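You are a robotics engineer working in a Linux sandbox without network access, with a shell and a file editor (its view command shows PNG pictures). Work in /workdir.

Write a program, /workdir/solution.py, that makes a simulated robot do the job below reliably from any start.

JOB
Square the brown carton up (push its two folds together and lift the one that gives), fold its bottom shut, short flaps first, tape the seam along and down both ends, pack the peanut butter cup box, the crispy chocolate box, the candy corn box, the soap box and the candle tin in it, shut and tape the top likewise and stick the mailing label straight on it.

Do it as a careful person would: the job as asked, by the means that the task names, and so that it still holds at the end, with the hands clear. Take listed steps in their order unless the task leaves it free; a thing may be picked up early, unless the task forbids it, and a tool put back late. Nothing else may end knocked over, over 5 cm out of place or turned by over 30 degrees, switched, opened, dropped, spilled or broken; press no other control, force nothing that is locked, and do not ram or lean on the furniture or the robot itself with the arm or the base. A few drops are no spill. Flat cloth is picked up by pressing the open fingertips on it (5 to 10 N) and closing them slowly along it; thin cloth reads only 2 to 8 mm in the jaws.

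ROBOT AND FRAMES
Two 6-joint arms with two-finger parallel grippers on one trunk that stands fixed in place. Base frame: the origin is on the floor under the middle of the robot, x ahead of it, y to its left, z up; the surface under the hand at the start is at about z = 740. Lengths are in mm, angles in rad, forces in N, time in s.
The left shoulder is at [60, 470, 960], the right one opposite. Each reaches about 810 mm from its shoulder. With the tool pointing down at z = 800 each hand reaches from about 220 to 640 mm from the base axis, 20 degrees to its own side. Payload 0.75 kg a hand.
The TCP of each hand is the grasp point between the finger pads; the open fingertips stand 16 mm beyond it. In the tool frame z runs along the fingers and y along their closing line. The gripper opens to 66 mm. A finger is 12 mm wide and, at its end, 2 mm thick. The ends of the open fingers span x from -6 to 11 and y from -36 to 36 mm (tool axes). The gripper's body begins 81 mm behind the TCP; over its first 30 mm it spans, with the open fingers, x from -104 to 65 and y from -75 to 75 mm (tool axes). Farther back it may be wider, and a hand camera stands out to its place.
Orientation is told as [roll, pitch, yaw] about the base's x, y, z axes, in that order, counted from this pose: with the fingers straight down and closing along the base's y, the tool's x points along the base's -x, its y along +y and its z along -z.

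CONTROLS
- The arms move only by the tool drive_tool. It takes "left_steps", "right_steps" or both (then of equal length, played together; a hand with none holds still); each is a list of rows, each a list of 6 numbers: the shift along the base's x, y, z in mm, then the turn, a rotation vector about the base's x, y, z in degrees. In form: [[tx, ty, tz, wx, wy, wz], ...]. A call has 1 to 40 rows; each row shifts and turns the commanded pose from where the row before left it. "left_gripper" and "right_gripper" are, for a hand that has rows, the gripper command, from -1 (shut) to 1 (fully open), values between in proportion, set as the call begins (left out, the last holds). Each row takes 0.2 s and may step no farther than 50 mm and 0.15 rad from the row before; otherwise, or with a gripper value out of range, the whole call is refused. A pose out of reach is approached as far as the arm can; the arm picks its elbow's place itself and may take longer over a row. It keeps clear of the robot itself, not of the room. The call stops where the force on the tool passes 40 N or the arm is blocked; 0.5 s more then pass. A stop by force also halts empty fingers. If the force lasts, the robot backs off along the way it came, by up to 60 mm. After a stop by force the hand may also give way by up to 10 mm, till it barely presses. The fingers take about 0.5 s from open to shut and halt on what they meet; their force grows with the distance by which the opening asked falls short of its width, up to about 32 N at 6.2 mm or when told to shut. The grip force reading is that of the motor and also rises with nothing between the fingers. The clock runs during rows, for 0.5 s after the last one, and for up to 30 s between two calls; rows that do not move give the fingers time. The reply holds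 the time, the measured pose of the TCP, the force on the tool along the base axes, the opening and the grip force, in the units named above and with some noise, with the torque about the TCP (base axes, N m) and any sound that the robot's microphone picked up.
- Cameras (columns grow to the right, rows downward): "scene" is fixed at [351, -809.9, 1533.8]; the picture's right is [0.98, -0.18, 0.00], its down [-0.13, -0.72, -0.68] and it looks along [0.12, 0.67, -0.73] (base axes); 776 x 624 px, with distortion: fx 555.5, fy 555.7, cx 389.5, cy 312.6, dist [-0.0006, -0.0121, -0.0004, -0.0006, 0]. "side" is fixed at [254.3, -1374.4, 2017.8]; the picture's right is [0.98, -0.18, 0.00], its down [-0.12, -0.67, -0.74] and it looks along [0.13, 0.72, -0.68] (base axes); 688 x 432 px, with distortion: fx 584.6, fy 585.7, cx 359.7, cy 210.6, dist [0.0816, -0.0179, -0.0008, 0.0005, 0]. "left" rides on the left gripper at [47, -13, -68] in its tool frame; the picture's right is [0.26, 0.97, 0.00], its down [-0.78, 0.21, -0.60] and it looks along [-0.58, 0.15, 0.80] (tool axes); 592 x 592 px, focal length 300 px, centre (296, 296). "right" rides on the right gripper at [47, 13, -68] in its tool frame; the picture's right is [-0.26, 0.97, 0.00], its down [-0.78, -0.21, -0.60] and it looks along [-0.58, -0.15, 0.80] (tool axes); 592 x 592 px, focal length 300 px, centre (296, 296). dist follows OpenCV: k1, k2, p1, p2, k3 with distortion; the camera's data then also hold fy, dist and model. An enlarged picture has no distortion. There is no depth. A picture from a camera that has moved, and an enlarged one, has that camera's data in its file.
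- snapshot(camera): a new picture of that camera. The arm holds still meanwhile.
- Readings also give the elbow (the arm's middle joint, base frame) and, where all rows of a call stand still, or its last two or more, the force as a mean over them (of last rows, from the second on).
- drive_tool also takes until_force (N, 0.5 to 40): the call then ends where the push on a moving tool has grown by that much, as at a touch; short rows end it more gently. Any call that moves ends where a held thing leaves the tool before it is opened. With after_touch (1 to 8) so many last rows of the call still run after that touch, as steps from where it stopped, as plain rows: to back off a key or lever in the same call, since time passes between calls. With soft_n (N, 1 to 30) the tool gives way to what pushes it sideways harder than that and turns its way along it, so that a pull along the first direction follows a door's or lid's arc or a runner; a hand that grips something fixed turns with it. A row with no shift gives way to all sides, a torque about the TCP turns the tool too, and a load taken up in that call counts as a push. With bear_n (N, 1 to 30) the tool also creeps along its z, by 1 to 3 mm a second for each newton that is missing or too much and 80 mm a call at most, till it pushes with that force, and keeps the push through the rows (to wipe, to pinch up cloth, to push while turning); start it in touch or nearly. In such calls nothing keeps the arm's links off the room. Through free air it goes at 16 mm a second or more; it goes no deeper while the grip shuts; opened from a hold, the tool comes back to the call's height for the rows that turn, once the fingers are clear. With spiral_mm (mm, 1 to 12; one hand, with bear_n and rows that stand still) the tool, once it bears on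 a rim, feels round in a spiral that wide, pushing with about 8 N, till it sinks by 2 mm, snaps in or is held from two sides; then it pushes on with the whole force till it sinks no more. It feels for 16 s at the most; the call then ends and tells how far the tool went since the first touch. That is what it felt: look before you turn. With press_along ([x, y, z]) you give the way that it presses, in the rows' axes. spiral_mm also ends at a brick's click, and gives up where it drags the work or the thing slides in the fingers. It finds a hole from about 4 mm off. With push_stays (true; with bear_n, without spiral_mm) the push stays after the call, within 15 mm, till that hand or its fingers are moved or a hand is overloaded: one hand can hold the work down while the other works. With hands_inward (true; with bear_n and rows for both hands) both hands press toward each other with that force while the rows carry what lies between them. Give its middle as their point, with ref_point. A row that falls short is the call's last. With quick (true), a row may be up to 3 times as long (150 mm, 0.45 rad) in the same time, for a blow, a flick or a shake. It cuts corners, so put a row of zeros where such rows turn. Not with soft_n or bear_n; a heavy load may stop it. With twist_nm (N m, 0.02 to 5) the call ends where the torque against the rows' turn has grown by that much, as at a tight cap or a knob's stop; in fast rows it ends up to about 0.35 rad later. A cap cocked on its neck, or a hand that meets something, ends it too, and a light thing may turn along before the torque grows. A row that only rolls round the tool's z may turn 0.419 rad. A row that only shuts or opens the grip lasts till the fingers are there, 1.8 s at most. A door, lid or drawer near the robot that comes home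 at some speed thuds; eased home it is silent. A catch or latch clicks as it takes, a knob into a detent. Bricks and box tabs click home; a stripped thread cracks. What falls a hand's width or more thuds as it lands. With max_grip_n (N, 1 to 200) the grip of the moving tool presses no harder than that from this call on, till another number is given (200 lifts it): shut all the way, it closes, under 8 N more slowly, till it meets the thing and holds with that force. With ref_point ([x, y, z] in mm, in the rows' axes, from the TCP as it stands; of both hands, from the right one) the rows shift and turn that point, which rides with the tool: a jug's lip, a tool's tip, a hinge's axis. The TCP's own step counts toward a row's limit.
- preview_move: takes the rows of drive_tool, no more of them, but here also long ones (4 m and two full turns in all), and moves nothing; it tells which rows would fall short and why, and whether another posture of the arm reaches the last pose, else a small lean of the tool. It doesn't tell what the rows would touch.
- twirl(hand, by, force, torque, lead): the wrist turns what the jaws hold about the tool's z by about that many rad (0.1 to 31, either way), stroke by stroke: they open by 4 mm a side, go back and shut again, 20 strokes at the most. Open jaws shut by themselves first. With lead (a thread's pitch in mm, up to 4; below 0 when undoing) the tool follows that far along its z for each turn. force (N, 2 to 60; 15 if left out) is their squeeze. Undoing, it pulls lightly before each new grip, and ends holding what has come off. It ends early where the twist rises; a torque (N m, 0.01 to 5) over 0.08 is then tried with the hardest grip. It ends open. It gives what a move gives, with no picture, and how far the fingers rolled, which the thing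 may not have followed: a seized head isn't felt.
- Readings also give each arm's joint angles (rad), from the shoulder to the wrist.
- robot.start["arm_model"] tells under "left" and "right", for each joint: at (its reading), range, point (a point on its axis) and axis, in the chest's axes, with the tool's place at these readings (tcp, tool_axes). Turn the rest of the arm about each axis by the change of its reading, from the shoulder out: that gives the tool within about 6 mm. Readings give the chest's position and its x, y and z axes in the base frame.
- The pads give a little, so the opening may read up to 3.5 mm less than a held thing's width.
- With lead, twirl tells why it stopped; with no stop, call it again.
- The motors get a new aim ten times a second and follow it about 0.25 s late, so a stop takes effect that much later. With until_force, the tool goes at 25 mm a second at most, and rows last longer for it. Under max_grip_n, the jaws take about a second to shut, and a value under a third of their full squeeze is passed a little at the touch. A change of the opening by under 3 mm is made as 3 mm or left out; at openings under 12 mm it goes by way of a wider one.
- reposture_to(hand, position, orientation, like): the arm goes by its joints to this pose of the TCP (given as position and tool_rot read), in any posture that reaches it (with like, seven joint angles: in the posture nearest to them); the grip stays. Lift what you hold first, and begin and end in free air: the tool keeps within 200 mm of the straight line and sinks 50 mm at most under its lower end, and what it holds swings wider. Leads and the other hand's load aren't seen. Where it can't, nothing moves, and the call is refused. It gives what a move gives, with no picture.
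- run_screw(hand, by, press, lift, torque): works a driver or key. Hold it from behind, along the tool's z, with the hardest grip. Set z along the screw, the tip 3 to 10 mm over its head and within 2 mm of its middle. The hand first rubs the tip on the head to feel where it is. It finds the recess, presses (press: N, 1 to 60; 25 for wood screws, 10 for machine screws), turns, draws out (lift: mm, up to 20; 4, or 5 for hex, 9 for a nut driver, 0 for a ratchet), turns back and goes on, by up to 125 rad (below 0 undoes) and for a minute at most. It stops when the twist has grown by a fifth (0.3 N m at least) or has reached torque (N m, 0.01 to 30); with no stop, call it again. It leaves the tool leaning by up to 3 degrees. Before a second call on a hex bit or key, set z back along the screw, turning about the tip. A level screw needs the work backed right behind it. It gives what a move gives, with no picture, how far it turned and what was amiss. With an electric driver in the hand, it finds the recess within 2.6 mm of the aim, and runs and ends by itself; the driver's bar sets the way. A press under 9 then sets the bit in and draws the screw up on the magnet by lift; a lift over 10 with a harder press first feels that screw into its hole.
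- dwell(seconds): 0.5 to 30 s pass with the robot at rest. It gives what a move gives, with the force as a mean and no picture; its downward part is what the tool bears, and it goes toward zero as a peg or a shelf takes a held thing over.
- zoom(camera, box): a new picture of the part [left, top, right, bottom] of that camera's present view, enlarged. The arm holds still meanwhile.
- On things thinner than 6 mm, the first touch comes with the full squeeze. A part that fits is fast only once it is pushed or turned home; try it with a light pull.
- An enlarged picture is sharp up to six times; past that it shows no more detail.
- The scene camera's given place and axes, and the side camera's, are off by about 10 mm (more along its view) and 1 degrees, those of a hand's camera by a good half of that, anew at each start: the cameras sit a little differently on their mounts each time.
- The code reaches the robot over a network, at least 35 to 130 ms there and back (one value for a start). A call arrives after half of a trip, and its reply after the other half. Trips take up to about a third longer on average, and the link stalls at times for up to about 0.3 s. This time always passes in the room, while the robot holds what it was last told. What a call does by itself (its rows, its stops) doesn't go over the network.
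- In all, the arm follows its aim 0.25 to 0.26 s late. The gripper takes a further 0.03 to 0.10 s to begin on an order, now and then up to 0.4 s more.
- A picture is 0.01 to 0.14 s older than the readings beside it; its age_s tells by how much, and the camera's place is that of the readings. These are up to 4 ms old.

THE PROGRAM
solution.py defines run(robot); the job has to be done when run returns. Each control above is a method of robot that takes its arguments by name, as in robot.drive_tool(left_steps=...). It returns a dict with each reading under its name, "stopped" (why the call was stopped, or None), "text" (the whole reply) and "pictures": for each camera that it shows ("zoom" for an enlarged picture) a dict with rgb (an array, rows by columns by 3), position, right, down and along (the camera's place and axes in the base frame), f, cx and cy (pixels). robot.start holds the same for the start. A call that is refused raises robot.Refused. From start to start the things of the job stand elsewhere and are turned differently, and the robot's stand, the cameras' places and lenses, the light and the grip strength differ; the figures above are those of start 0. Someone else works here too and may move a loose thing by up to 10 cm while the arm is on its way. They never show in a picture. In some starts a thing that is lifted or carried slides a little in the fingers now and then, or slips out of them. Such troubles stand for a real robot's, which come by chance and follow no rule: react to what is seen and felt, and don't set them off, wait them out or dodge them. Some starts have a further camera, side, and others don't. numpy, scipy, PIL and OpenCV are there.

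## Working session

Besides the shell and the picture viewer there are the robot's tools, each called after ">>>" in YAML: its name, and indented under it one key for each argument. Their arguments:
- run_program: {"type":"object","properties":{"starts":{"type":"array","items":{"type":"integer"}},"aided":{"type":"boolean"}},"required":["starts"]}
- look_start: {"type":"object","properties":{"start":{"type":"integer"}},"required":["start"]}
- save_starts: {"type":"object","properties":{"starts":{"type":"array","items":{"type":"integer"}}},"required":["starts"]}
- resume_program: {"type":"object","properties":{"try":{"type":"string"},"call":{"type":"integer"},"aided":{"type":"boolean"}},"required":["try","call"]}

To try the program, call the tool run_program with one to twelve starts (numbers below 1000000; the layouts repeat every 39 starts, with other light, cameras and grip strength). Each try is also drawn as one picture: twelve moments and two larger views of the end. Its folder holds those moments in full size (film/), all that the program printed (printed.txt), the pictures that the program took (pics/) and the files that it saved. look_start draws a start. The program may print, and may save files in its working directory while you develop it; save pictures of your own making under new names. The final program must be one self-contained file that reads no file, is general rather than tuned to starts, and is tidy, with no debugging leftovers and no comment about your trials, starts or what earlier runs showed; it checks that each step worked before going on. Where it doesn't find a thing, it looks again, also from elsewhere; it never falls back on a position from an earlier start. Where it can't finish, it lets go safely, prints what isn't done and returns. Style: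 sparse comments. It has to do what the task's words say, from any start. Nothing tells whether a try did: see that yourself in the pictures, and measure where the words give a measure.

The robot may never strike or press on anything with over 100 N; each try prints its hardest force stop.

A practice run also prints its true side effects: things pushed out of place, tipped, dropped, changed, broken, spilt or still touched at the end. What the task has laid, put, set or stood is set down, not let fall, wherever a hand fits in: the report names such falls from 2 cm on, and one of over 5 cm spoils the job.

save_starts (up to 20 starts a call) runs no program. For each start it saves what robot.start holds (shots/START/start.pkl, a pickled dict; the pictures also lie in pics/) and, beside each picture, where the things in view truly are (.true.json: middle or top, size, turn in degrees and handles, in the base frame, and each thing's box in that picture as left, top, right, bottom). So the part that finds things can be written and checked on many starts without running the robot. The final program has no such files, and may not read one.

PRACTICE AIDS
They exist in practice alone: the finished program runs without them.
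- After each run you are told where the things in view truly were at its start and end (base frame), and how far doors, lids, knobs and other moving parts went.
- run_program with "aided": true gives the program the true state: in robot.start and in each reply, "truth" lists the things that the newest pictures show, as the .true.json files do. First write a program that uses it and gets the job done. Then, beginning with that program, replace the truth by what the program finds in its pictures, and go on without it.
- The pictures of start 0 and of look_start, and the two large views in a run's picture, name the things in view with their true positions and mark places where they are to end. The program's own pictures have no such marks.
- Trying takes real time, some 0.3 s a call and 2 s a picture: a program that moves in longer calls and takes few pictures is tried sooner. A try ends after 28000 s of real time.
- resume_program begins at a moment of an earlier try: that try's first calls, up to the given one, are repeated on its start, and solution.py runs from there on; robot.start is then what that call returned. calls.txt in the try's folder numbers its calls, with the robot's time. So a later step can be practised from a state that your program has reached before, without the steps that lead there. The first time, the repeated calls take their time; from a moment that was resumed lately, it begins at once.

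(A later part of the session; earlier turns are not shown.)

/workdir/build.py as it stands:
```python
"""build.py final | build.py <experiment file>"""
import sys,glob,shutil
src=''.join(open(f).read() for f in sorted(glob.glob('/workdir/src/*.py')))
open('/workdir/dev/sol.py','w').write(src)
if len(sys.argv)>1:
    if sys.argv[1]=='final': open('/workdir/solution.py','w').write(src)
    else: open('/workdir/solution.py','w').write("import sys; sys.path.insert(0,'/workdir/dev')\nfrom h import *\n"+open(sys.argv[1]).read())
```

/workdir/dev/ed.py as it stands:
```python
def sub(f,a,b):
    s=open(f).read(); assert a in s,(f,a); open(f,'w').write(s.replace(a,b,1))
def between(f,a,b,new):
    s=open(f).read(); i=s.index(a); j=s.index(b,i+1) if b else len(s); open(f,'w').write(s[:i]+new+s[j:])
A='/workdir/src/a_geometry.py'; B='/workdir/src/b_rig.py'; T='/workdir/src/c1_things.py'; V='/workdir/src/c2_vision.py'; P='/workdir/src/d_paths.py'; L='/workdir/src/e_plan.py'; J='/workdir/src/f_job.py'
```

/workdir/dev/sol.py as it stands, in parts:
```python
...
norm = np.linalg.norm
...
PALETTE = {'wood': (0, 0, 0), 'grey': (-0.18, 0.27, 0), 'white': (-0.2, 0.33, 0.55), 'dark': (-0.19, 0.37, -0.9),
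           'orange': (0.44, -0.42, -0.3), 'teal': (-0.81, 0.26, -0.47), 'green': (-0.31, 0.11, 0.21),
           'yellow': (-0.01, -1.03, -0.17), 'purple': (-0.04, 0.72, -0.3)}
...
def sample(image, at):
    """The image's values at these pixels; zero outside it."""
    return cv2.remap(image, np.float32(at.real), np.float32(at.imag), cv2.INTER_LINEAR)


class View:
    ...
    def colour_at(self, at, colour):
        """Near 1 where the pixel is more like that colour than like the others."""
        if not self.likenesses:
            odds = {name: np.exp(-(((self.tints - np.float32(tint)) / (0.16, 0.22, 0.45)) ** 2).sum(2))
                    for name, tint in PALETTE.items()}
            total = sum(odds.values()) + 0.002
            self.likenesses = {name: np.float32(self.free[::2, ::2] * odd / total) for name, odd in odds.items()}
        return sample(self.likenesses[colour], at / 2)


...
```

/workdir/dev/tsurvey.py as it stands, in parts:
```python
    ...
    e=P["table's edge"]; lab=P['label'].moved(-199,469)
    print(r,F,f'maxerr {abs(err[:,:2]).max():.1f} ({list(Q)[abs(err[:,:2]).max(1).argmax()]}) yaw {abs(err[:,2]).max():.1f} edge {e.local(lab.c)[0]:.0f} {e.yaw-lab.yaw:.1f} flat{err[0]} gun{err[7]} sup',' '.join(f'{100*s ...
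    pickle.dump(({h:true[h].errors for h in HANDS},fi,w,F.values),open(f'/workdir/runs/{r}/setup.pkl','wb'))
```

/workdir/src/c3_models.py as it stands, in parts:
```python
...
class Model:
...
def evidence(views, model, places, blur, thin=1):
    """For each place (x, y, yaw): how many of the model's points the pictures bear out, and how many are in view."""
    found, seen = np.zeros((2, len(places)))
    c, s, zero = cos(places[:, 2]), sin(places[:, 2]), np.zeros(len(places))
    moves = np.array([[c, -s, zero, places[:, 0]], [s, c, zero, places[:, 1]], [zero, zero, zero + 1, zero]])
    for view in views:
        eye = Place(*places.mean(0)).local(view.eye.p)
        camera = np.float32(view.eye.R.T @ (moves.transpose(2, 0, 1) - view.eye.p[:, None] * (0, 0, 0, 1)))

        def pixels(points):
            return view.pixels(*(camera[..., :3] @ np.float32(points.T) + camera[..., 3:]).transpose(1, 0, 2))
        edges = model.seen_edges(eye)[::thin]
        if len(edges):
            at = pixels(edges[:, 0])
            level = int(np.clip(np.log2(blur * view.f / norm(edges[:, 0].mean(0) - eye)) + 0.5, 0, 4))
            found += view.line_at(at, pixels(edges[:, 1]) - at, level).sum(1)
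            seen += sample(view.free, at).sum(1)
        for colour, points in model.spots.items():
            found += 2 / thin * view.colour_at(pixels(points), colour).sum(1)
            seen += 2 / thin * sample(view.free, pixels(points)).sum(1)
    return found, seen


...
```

View /workdir/v/a.png

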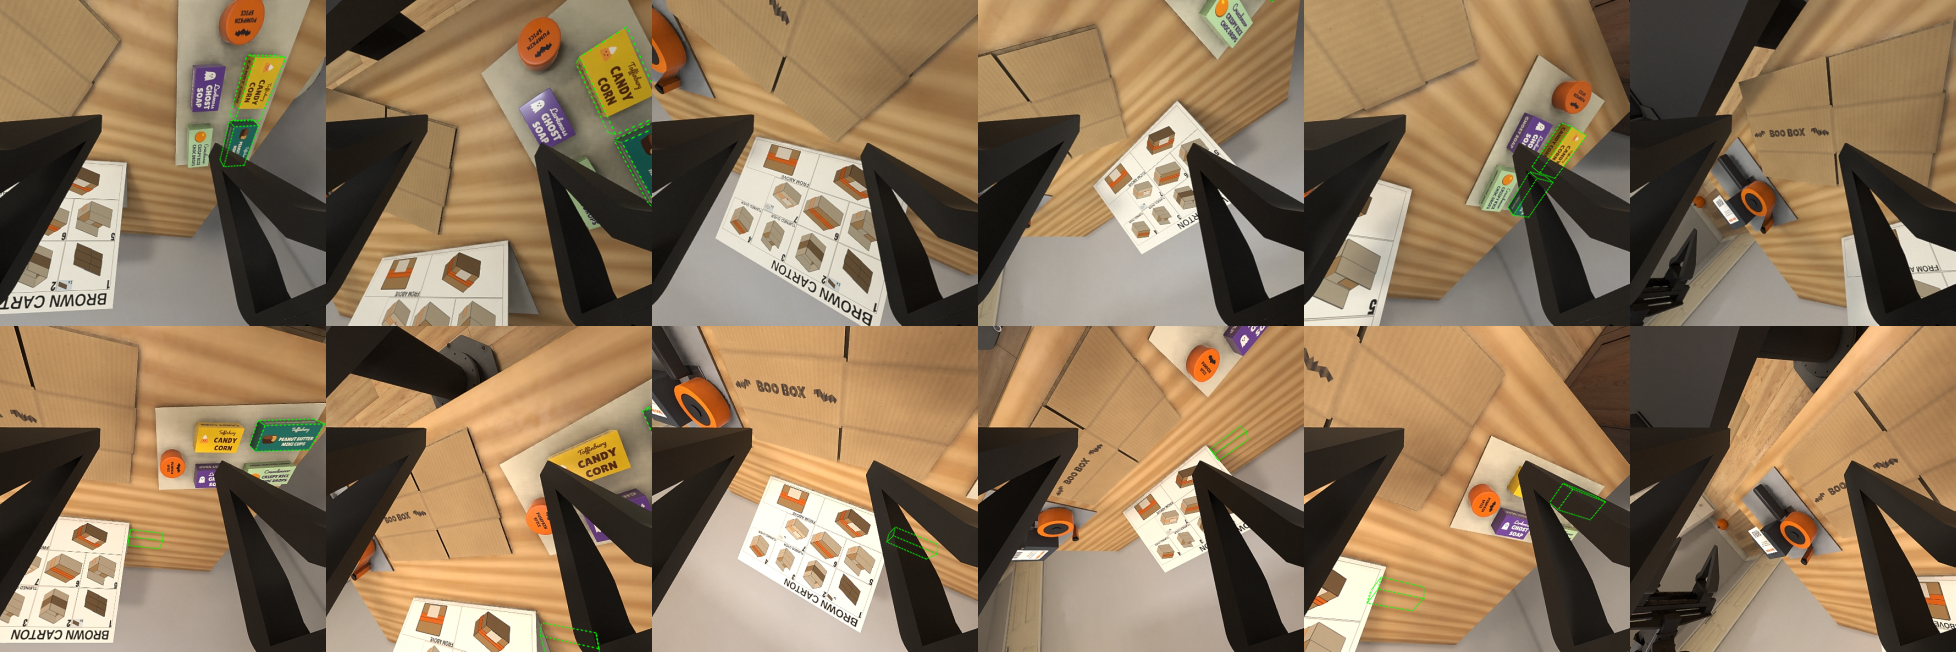

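```bash
cd /workdir && cat > /tmp/e.py <<'E'
from ed import *
M='/workdir/src/c3_models.py'
sub(M,'''            found += 2 / thin * view.colour_at(pixels(points), colour).sum(1)
            seen += 2 / thin * sample(view.free, pixels(points)).sum(1)''','''            weight = max(2, 2 * blur - 2) / thin
            found += weight * view.colour_at(pixels(points), colour).sum(1)
            seen += weight * sample(view.free, pixels(points)).sum(1)''')
sub(V,'''            odds = {name: np.exp(-(((self.tints - np.float32(tint)) / (0.16, 0.22, 0.45)) ** 2).sum(2))
                    for name, tint in PALETTE.items()}''','''            odds = {name: np.exp(-(((self.tints - tint) / (0.15, 0.2, 0.42)) ** 2).sum(2) / (1 + 2 * norm(tint[:2]) ** 2))
                    for name, tint in PALETTE.items()}''')
sub(V,"'teal': (-0.81, 0.26, -0.47)","'teal': (-0.9, 0.26, -0.55)")
E
./py /tmp/e.py; python3 build.py; sed -i 's/edge {e.local(lab.c)\[0\]:.0f} {e.yaw-lab.yaw:.1f}/edge {e}/' dev/tsurvey.py
R=($(ls -d runs/*/vw/020_things.pkl | cut -d/ -f2)); export OMP_NUM_THREADS=1 OPENBLAS_NUM_THREADS=1; ./py dev/tsurvey.py ${R[@]:0:9} > /tmp/o1.txt 2>&1 & ./py dev/tsurvey.py ${R[@]:9} > /tmp/o2.txt 2>&1; wait; cat /tmp/o1.txt /tmp/o2.txt
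```

```text
067_start16 (0.6, 0.6) turned 0.1 maxerr 1.3 (candle tin) yaw 0.6 edge (250.0, 94.7) turned 0.1 flat[0.6 0.2 0.2] gun[ 0.6 -0.1  0.1] sup 38 58 60 67 67 73 59 82 58 68 71 | 4 20 10s
099_start10 (-3.8, -1.1) turned -0.1 maxerr 1.7 (tape gun) yaw 0.5 edge (245.9, 16.2) turned -0.1 flat[-0.3  0.3 -0.4] gun[1.7 1.7 0.5] sup 40 63 46 70 63 80 56 73 54 59 55 | 3 18 11s
099_start22 (5.0, 2.2) turned 0.6 maxerr 1.0 (label) yaw 0.4 edge (204.8, 14.8) turned 0.7 flat[ 0.2  0.1 -0. ] gun[ 0.5 -0.9 -0.2] sup 45 60 62 70 70 82 62 81 69 65 64 | 3 18 9s
099_start35 (7.9, 2.7) turned -0.1 maxerr 1.9 (tape gun) yaw 0.8 edge (307.2, 124.5) turned -0.1 flat[-0.2 -0.7  0.1] gun[ 1.9 -0.8  0.1] sup 39 66 60 73 66 81 70 66 62 60 80 | 3 18 9s
099_start5 (6.4, -0.6) turned 0.0 maxerr 1.1 (tape gun) yaw 0.5 edge (206.4, -69.2) turned 0.0 flat[-0.1 -0.2 -0.1] gun[ 1.1 -0.5  0.2] sup 43 66 58 76 65 83 65 78 69 64 82 | 3 17 9s
100_start0 (6.4, -1.3) turned -0.4 maxerr 1.8 (label) yaw 0.6 edge (255.8, -49.8) turned -0.3 flat[-0.5  0.4 -0. ] gun[ 1.6 -1.2  0.2] sup 43 67 66 72 74 83 64 77 52 60 63 | 3 17 9s
100_start13 (2.8, 0.8) turned -0.4 maxerr 1.8 (tape gun) yaw 0.6 edge (251.8, 19.0) turned -0.3 flat[0.6 0.2 0.6] gun[1.4 1.8 0.4] sup 36 50 44 61 56 78 49 71 56 46 63 | 3 17 9s
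100_start18 (7.9, -1.0) turned -0.2 maxerr 2.2 (tape gun) yaw 0.6 edge (257.2, -36.4) turned -0.1 flat[ 0.8 -0.2  0.3] gun[1.2 2.2 0.6] sup 41 68 58 71 61 82 63 78 58 63 72 | 3 16 10s
100_start20 (-1.8, -2.0) turned -0.4 maxerr 2.0 (tape gun) yaw 0.3 edge (248.5, 83.1) turned -0.3 flat[ 0.2  0.2 -0.2] gun[ 1.2 -2.  -0. ] sup 38 66 71 70 69 83 76 80 49 56 64 | 3 16 9s
100_start3 (8.2, -1.4) turned 0.1 maxerr 1.8 (soap box) yaw 0.7 edge (258.0, -82.8) turned 0.3 flat[ 0.6 -0.9  0.7] gun[ 1.2 -1.  -0.3] sup 36 55 55 60 55 76 43 71 56 45 62 | 4 19 10s
100_start40 (-3.8, -0.0) turned 0.3 maxerr 1.7 (tape gun) yaw 0.8 edge (245.9, -78.4) turned 0.3 flat[0.6 0.3 0.3] gun[-0.4 -1.7 -0.4] sup 44 63 62 71 63 83 65 80 65 65 62 | 3 19 11s
100_start43 (-0.2, 1.2) turned 0.6 maxerr 1.3 (tape gun) yaw 0.6 edge (198.7, 98.2) turned 0.6 flat[ 0.2 -0.2 -0. ] gun[1.3 0.4 0. ] sup 45 75 59 78 67 85 69 72 66 60 82 | 3 18 9s
100_start46 (4.4, 0.0) turned -0.1 maxerr 0.6 (tape gun) yaw 0.3 edge (254.3, 93.6) turned -0.1 flat[-0.1  0.4 -0.1] gun[0.6 0.2 0.3] sup 41 70 70 68 68 82 78 72 50 60 62 | 3 17 10s
100_start48 (6.1, -0.6) turned 0.2 maxerr 2.0 (candle tin) yaw 0.6 edge (255.4, 86.6) turned -0.1 flat[1.7 1.6 0.3] gun[ 1.3  0.6 -0.6] sup 34 66 63 71 59 82 68 76 56 60 50 | 3 17 9s
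100_start53 (0.4, -1.9) turned 0.8 maxerr 1.6 (carton) yaw 0.5 edge (250.1, 16.1) turned 0.8 flat[1.6 0.3 0.5] gun[1.6 0.7 0.1] sup 38 61 60 70 63 76 56 69 53 52 59 | 3 16 10s
100_start6 (0.6, 3.7) turned -0.4 maxerr 2.4 (tape gun) yaw 0.6 edge (300.3, 58.7) turned -0.5 flat[-0.3 -0.3 -0.2] gun[ 0.9 -2.4 -0.2] sup 39 63 58 69 68 78 55 78 57 44 82 | 3 17 10s
100_start8 (3.4, -1.9) turned -0.6 maxerr 1.1 (candle tin) yaw 0.9 edge (202.5, -83.6) turned -0.4 flat[1.  0.8 0.2] gun[ 0.6 -0.8 -0.4] sup 42 53 50 58 56 78 51 73 63 49 40 | 3 16 9s
```

```bash
cd /workdir && wc -l src/*.py dev/*.py && cat src/a_geometry.py src/b_rig.py src/c1_things.py
```

```text
   199 src/a_geometry.py
   149 src/b_rig.py
    72 src/c1_things.py
   172 src/c2_vision.py
   166 src/c3_models.py
   211 src/d_paths.py
    28 src/e2_finding.py
   132 src/e_plan.py
   456 src/f_job.py
   227 dev/bot.py
    79 dev/cal2.py
    66 dev/ctl.py
     5 dev/ed.py
    15 dev/ex.py
    37 dev/fitarm.py
   130 dev/h.py
    54 dev/kin.py
    42 dev/lay.py
    45 dev/mock.py
    40 dev/mock2.py
    17 dev/off.py
    14 dev/rec.py
    77 dev/sfm.py
    92 dev/sim.py
  1585 dev/sol.py
   156 dev/steps.py
    34 dev/truth.py
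    20 dev/tsurvey.py
    41 dev/vw.py
  4361 total
"""Squares, tapes, packs and labels the carton with both arms. Lengths in mm, angles in degrees (joints in rad)."""
import collections
import copy
import itertools

import cv2
import numpy as np
from scipy.optimize import least_squares, minimize
from scipy.spatial.transform import Rotation


class Trouble(Exception):
    """A step did not work."""


# ---------------------------------------------------------------- geometry

X, Y, Z = np.eye(3)
ZERO = np.zeros(3)
HANDS = ('left', 'right')
SIDE = {'left': 1, 'right': -1}
DOWN, FORWARD = np.diag([-1.0, 1.0, -1.0]), np.diag([1.0, -1.0, -1.0])
norm = np.linalg.norm


def vec(*values):
    return np.array(values, float)


def unit(v):
    return np.asarray(v, float) / norm(v)


def sin(degrees):
    return np.sin(np.radians(degrees))


def cos(degrees):
    return np.cos(np.radians(degrees))


def wrap(degrees, period=360):
    return (degrees + period / 2) % period - period / 2


def cross(a, b):
    return np.array([a[1] * b[2] - a[2] * b[1], a[2] * b[0] - a[0] * b[2], a[0] * b[1] - a[1] * b[0]])


def from_rotvec(w):
    return cv2.Rodrigues(np.asarray(w, float))[0]


def to_rotvec(R):
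    return Rotation.from_matrix(R).as_rotvec()


def rot(axis, degrees):
    return from_rotvec(unit(axis) * np.radians(degrees))


def aim(z, x=None, y=None):
    """Tool axes with the fingers along z and the x or y axis as near as can be to the one given."""
    z = unit(z)
    y = unit(cross(z, x) if y is None else y - z * (y @ z))
    return np.column_stack([cross(y, z), y, z])


def steps(first, last, size):
    return np.linspace(first, last, max(1, int(np.ceil(abs(last - first) / size))) + 1)


class Pose:
    """Place and axes of the TCP, with the force that the hand is to exert."""

    def __init__(self, p, R, F=ZERO):
        self.p, self.R, self.F = np.asarray(p, float), R, np.asarray(F, float)

    def __add__(self, shift):
        return Pose(self.p + shift, self.R, self.F)

    def at(self, point):
        return self.p + self.R @ point

    def __matmul__(self, other):
        return Pose(self.at(other.p), self.R @ other.R)

    @property
    def reverse(self):
        return Pose(-self.p @ self.R, self.R.T)

    def back(self, distance):
        return Pose(self.p - distance * self.R[:, 2], self.R)


TIP = vec(4, 0, 16)


def placed(p, R, F=ZERO, point=TIP):
    """The pose that puts a point of the tool at p."""
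    return Pose(p - R @ point, R, F)


# ---------------------------------------------------------------- arm model

SHOULDER = {h: vec(60, 470 * SIDE[h], 960) for h in HANDS}
MIRROR = {'left': vec(-1, 1, 1, -1, 1, -1), 'right': np.ones(6)}
LOWEST = vec(-3.054, -1.815, 0.035, -3.054, -1.833, -3.054)
HIGHEST = vec(3.054, 1.222, 3.107, 3.054, 2.199, 3.054)
UPPER_ARM, FOREARM, WRIST, REACH = vec(60, 0, 300), 300, 200, 590
STIFFNESS = vec(70, 300, 230, 60, 100, 8) * 1e3
FRICTION = vec(3, 1.5, 5.5, 3.5, 4.3, 3.5) / 1e3
GEAR_LOSS = vec(0.3, 0.6, 0.6, 0.3, 0.3, 0.3)
SAG = vec(0, 39, 19, 86, 20, 0) / 1e6


def chain(hand, q):
    """TCP, tool axes, and a point and the direction of each joint's axis."""
    q = q * MIRROR[hand]
    frames = [np.eye(3)]
    for axis, angle in zip((Z, Y, Y, Z, Y, Z), q):
        frames.append(frames[-1] @ from_rotvec(axis * angle))
    shoulder = SHOULDER[hand]
    elbow = shoulder + frames[2] @ UPPER_ARM
    wrist = elbow + FOREARM * frames[3][:, 2]
    axes = np.array([frame[:, k] for frame, k in zip(frames[1:], (2, 1, 1, 2, 1, 2))]) * MIRROR[hand][:, None]
    return wrist + WRIST * frames[6][:, 2], frames[6], np.array([shoulder, shoulder, elbow, wrist, wrist, wrist]), axes


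def forward(hand, q):
    return Pose(*chain(hand, q)[:2])


def stretch(hand, pose):
    return norm(pose.at(-WRIST * Z) - SHOULDER[hand])


def inverse(hand, pose, near=None):
    """Joint angles, in the wrist posture nearest to the given ones; out of reach the arm is straight."""
    w = pose.at(-WRIST * Z) - SHOULDER[hand]
    upper = norm(UPPER_ARM)
    d = np.clip(norm(w), 60, upper + FOREARM - 0.5)
    slope = np.arctan2(np.hypot(w[0], w[1]), w[2])
    q1 = np.arctan2(w[1], w[0])
    q2 = slope - np.arccos((upper ** 2 + d * d - FOREARM ** 2) / (2 * upper * d)) - np.arctan2(*UPPER_ARM[::2])
    q3 = slope + np.arccos((FOREARM ** 2 + d * d - upper ** 2) / (2 * FOREARM * d)) - q2
    M = (from_rotvec(Z * q1) @ from_rotvec(Y * (q2 + q3))).T @ pose.R
    postures = [MIRROR[hand] * vec(q1, q2, q3, np.arctan2(s * M[1, 2], s * M[0, 2]),
                                   s * np.arccos(np.clip(M[2, 2], -1, 1)), np.arctan2(s * M[2, 1], -s * M[2, 0]))
                for s in (1, -1)]
    if near is None:
        return postures[0]
    for q in postures:
        q[3::2] += 2 * np.pi * np.round((near - q)[3::2] / (2 * np.pi))
    return min(postures, key=lambda q: np.abs(q - near).sum())


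def joint_room(q):
    return min((q - LOWEST).min(), (HIGHEST - q).min())


def deflection(hand, q, loads):
    """How far the soft joints give under the arm's own weight and under (force, tool point) loads."""
    p, R, points, axes = chain(hand, q)
    weights = np.array([points[3]] * 3 + [p - 100 * R[:, 2]] * 3)
    total = -SAG * np.cross(axes, weights - points)[:, 2]
    for force, point in loads:
        total += np.cross(axes, p + R @ point - points) @ force / STIFFNESS
    return total


def shoulder_moment(hand, q, loads=()):
    """The weight that the shoulder has to lift, in kg m."""
    p, R, points, axes = chain(hand, q)
    masses = [(1.16, points[2]), (0.55, points[3]), (1.12, p - 100 * R[:, 2])]
    masses += [(-force[2] / 9.81, p + R @ point) for force, point in loads]
    return sum(mass * cross(point - points[1], -Z) @ axes[1] for mass, point in masses) / 1000


MOUNT_AT = {h: vec(47.55, -12.6 * SIDE[h], -67.77) for h in HANDS}
MOUNT_AXES = {h: Rotation.from_matrix([[0.2561 * s, -0.7757, -0.5768], [0.9666, 0.2055 * s, 0.1528 * s],
                                       [0, -0.5967, 0.8025]]).as_matrix() for h, s in SIDE.items()}


class Calibration:
    """How an arm differs from its readings: in the joints' offsets, the camera's mount and the shoulder's stand."""
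    SPREAD = np.r_[np.radians([1.2, 0.3, 0.3, 3, 1.5, 2]), 5, 4, 6, np.radians([0.4] * 3), 4, 4, 3, np.radians([0.4] * 3)]

    def __init__(self, hand, errors=np.zeros(18)):
        self.hand, self.errors = hand, errors
        self.offsets, mount_shift, mount_turn, shift, turn = np.split(errors * self.SPREAD, [6, 9, 12, 15])
        self.mount = Pose(MOUNT_AT[hand] + mount_shift, from_rotvec(mount_turn) @ MOUNT_AXES[hand])
        self.stand = placed(SHOULDER[hand] + shift, from_rotvec(turn), point=SHOULDER[hand])

    def forward(self, q):
        return self.stand @ forward(self.hand, q)

    def inverse(self, pose, near=None):
        return inverse(self.hand, self.stand.reverse @ pose, near)


# ---------------------------------------------------------------- motion

class Arm:
    """Turns true poses into commands, allowing for the joints' offsets, softness and friction."""

    def __init__(self, hand, reply):
        self.hand = hand
        self.true = Calibration(hand)
        self.point, self.loads = TIP, []
        self.read(reply)
        self.restart()

    def read(self, reply):
        self.angles = np.delete(reply[self.hand + '_joint angles'], 2)
        self.opening = reply[self.hand + '_opening']
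        self.reading = Pose(reply[self.hand + '_position'],
                            Rotation.from_euler('xyz', reply[self.hand + '_tool_rot']).as_matrix() @ DOWN)

    def restart(self):
        self.sent, self.goal, self.q = self.reading, self.pose, self.angles + self.true.offsets
        self.lead, self.trim = np.zeros(6), ZERO

    def recalibrate(self, true):
        self.q, self.true = self.q + true.offsets - self.true.offsets, true
        self.goal = true.forward(self.q)

    @property
    def pose(self):
        return self.true.forward(self.angles + self.true.offsets)

    @property
    def tip(self):
        return self.pose.at(self.point)

    @property
    def error(self):
        return self.goal.at(self.point) - self.tip

    def command(self, goal, q):
        give = deflection(self.hand, q, self.loads + [(-goal.F, self.point)])
        friction = self.lead * (FRICTION + GEAR_LOSS * np.abs(give))
        return forward(self.hand, q - give + friction - self.true.offsets)

    def row(self, goal):
        q = self.true.inverse(goal + self.trim, self.q)
        if joint_room(q) < -0.05 or stretch(self.hand, goal) > REACH + 16:
            raise Trouble(f'the {self.hand} hand cannot reach {goal.p.round()}')
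        self.lead = np.where(np.abs(q - self.q) > 0.0015, np.sign(q - self.q), self.lead)
        self.goal, self.q = goal, q
        command = self.command(goal, q)
        row = np.r_[command.p - self.sent.p, np.degrees(to_rotvec(command.R @ self.sent.R.T))]
        row /= max(1, norm(row[:3]) / 49.5, norm(row[3:]) / 8.5)
        row = np.r_[row[:3].round(1), row[3:].round(2)]
        self.sent = Pose(self.sent.p + row[:3], from_rotvec(np.radians(row[3:])) @ self.sent.R)
        return row.tolist()

    def between(self, a, b, share):
        R = from_rotvec(to_rotvec(b.R @ a.R.T) * share) @ a.R
        start = a.at(self.point)
        return placed(start + (b.at(self.point) - start) * share, R, a.F + (b.F - a.F) * share, self.point)


def by_hand(make):
    return {h: make(h) for h in HANDS}


class Rig:
    def __init__(self, robot):
        self.robot = robot
        self.arms = by_hand(lambda h: Arm(h, robot.start))
        self.heard = ''

    def call(self, control, **arguments):
        reply = getattr(self.robot, control)(**arguments)
        if control != 'snapshot':
            for arm in self.arms.values():
                arm.read(reply)
            self.heard += reply.get('heard') or ''
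        return reply

    def drive(self, paths, **options):
        rows = {h + '_steps': [self.arms[h].row(goal) for goal in path] for h, path in paths.items()}
        stopped = self.call('drive_tool', **rows, **options)['stopped']
        if stopped:
            for h in paths:
                self.arms[h].restart()
            raise Trouble(stopped)

    def move(self, ways, speed=28, turn=6, **options):
        """Straight lines through the poses given for each hand; speed and turn are per row."""
        ways = {h: [self.arms[h].goal] + (way if isinstance(way, list) else [way]) for h, way in ways.items()}
        paths = {h: [] for h in ways}
        for i in range(1, max(map(len, ways.values()))):
            legs = {h: (way[min(i, len(way)) - 1], way[min(i, len(way) - 1)]) for h, way in ways.items()}
            count = int(np.ceil(max(max(norm(b.p - a.p) / speed, norm(b.F - a.F) / 2.5, 0.1,
                                        np.degrees(norm(to_rotvec(b.R @ a.R.T))) / turn) for a, b in legs.values())))
            for h, leg in legs.items():
                paths[h] += [self.arms[h].between(*leg, (k + 1) / count) for k in range(count)]
        for i in range(0, max(map(len, paths.values())), 40):
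            self.drive({h: path[i:i + 40] for h, path in paths.items()}, **options)

    def swing(self, goals, turn=7.5, arch=0, **options):
        """A move by the joints, into the usual wrist posture."""
        spans = {h: (self.arms[h].q, self.arms[h].true.inverse(goal)) for h, goal in goals.items()}
        shares = steps(0, 1, 0.08 / max(np.abs(b - a).max() + 1e-6 for a, b in spans.values()))[1:]
        for h in goals:
            self.arms[h].trim = ZERO
        self.move({h: [self.arms[h].true.forward(a + (b - a) * s) + arch * sin(180 * s) * Z for s in shares]
                   for h, (a, b) in spans.items()}, 42, turn, **options)

    def reposture(self, hand, goal, near=None):
        arm = self.arms[hand]
        q = arm.true.inverse(goal, near)
        arm.lead, arm.trim = np.zeros(6), ZERO
        command = arm.command(goal, q)
        position, angles = command.p.round(1), Rotation.from_matrix(command.R @ DOWN).as_euler('xyz').round(4)
        reply = self.call('reposture_to', hand=hand, position=position.tolist(), orientation=angles.tolist(),
                          like=np.insert(q - arm.true.offsets, 2, 0).round(3).tolist())
        arm.goal, arm.q = goal, arm.true.inverse(goal, arm.angles)
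        arm.sent = Pose(position, Rotation.from_euler('xyz', angles).as_matrix() @ DOWN)
        if reply['stopped']:
            arm.restart()
            raise Trouble(reply['stopped'])

    def correct(self, hand, axes=np.eye(3), gain=0.7):
        """Takes a part of the present error along the given axes into the coming rows."""
        arm, axes = self.arms[hand], np.reshape(axes, (-1, 3))
        arm.trim = np.clip(arm.trim + gain * axes.T @ (axes @ arm.error), -20, 20)

    def settle(self, hands, tolerance=2.0, axes=np.eye(3)):
        for _ in range(3):
            off = [h for h in hands if norm(np.reshape(axes, (-1, 3)) @ self.arms[h].error) > tolerance]
            if not off:
                return
            for h in off:
                self.correct(h, axes)
            self.drive({h: [self.arms[h].goal] for h in off})

    def shift(self, shifts, **options):
        self.move({h: Pose(self.arms[h].goal.p + shift, self.arms[h].goal.R) for h, shift in shifts.items()}, **options)

    def grip(self, hands, opening, rows=2, **options):
        orders = {h + '_gripper': min(1.0, opening / 33 - 1) for h in hands}
        self.drive({h: [self.arms[h].goal] * rows for h in hands}, **orders, **options)

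    def wait(self, seconds):
        self.call('dwell', seconds=seconds)


# ---------------------------------------------------------------- the things

TABLE, BOARD = 740, 746
PLATFORM_EDGE, PLATFORM_TOP = 182, 833
TOOL_BOARD, TREAT_BOARD = (165, 140), (160, 100)
HALF_N, HALF_T, HALF_DEPTH, SKIN, FLAP = 86.5, 121.5, 50.5, 2, 86
HALF_FLAT, HALF_OPEN = 205, 137
FOOTPRINT = (HALF_N + SKIN, HALF_T + SKIN)
RIM = {'bottom up': 927, 'upright': 843}
HEIGHT = {'flat': 760, 'tube': 917, 'bottom up': 1013, 'on its side': 917, 'upright': 929}
LYING_Z = 828.5
GUN_Z, ROLLER, ROLL, ROLL_AT = 775, 12.5, 54, vec(-105, 59.5, 0)
LABEL, LABEL_Z = (114, 76), 821

Treat = collections.namedtuple('Treat', 'name length width height colour n t base offset lean')
TREATS = [Treat('peanut butter cup box', 110, 52, 28, 'teal', -33, 32, 0, 0, 0),
          Treat('crispy chocolate box', 105, 50, 26, 'green', 33, 42, 0, 0, 0),
          Treat('candy corn box', 85, 50, 30, 'yellow', 33, 42, 26, 0, 0),
          Treat('soap box', 75, 50, 30, 'purple', -33, 70, 28, 17, 0),
          Treat('candle tin', 54, 54, 36, 'orange', -33, 0, 28, 0, 8)]


class Place:
    """A spot on the table with a heading. The carton's axes are n (across the seam), t (along it) and z."""

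    def __init__(self, x, y, yaw):
        self.c, self.yaw, self.R = vec(x, y, 0), yaw, rot(Z, yaw)
        self.n, self.t = self.R[:, 0], self.R[:, 1]

    def __repr__(self):
        return f'({self.c[0]:.1f}, {self.c[1]:.1f}) turned {self.yaw:.1f}'

    @property
    def values(self):
        return vec(*self.c[:2], self.yaw)

    def at(self, n=0, t=0, z=0):
        return self.c + self.R @ vec(n, t, z)

    def world(self, points):
        return self.c + points @ self.R.T

    def local(self, points):
        return (points - self.c) @ self.R

    def moved(self, n=0, t=0, turn=0):
        return Place(*self.at(n, t)[:2], self.yaw + turn)

    def toward(self, other, share):
        return Place(*(self.values + (other.values - self.values) * share))

    def near(self, other, distance, turn):
        return norm(self.c - other.c) <= distance and abs(wrap(self.yaw - other.yaw)) <= turn

    def tip(self, p, R, F=ZERO, point=TIP):
        return placed(self.at(*p), self.R @ R, self.R @ F, point)

    def corners(self, half):
        return self.world(vec([1, 1, 0], [-1, 1, 0], [-1, -1, 0], [1, -1, 0]) * vec(*half, 0))

    def gap(self, half, points):
        """How far the points lie outside the rectangle that is centred here; below zero inside."""
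        d = np.abs(self.local(points)[..., :2]) - half
        return norm(np.maximum(d, 0), axis=-1) + np.minimum(d.max(-1), 0)


def apart(a, half_a, b, half_b):
    """The gap between two rectangles."""
    return max((np.abs(p.local(q.at())[:2]) - half_p - np.abs(p.R.T @ q.R)[:2, :2] @ half_q).max()
               for p, half_p, q, half_q in ((a, half_a, b, half_b), (b, half_b, a, half_a)))
```

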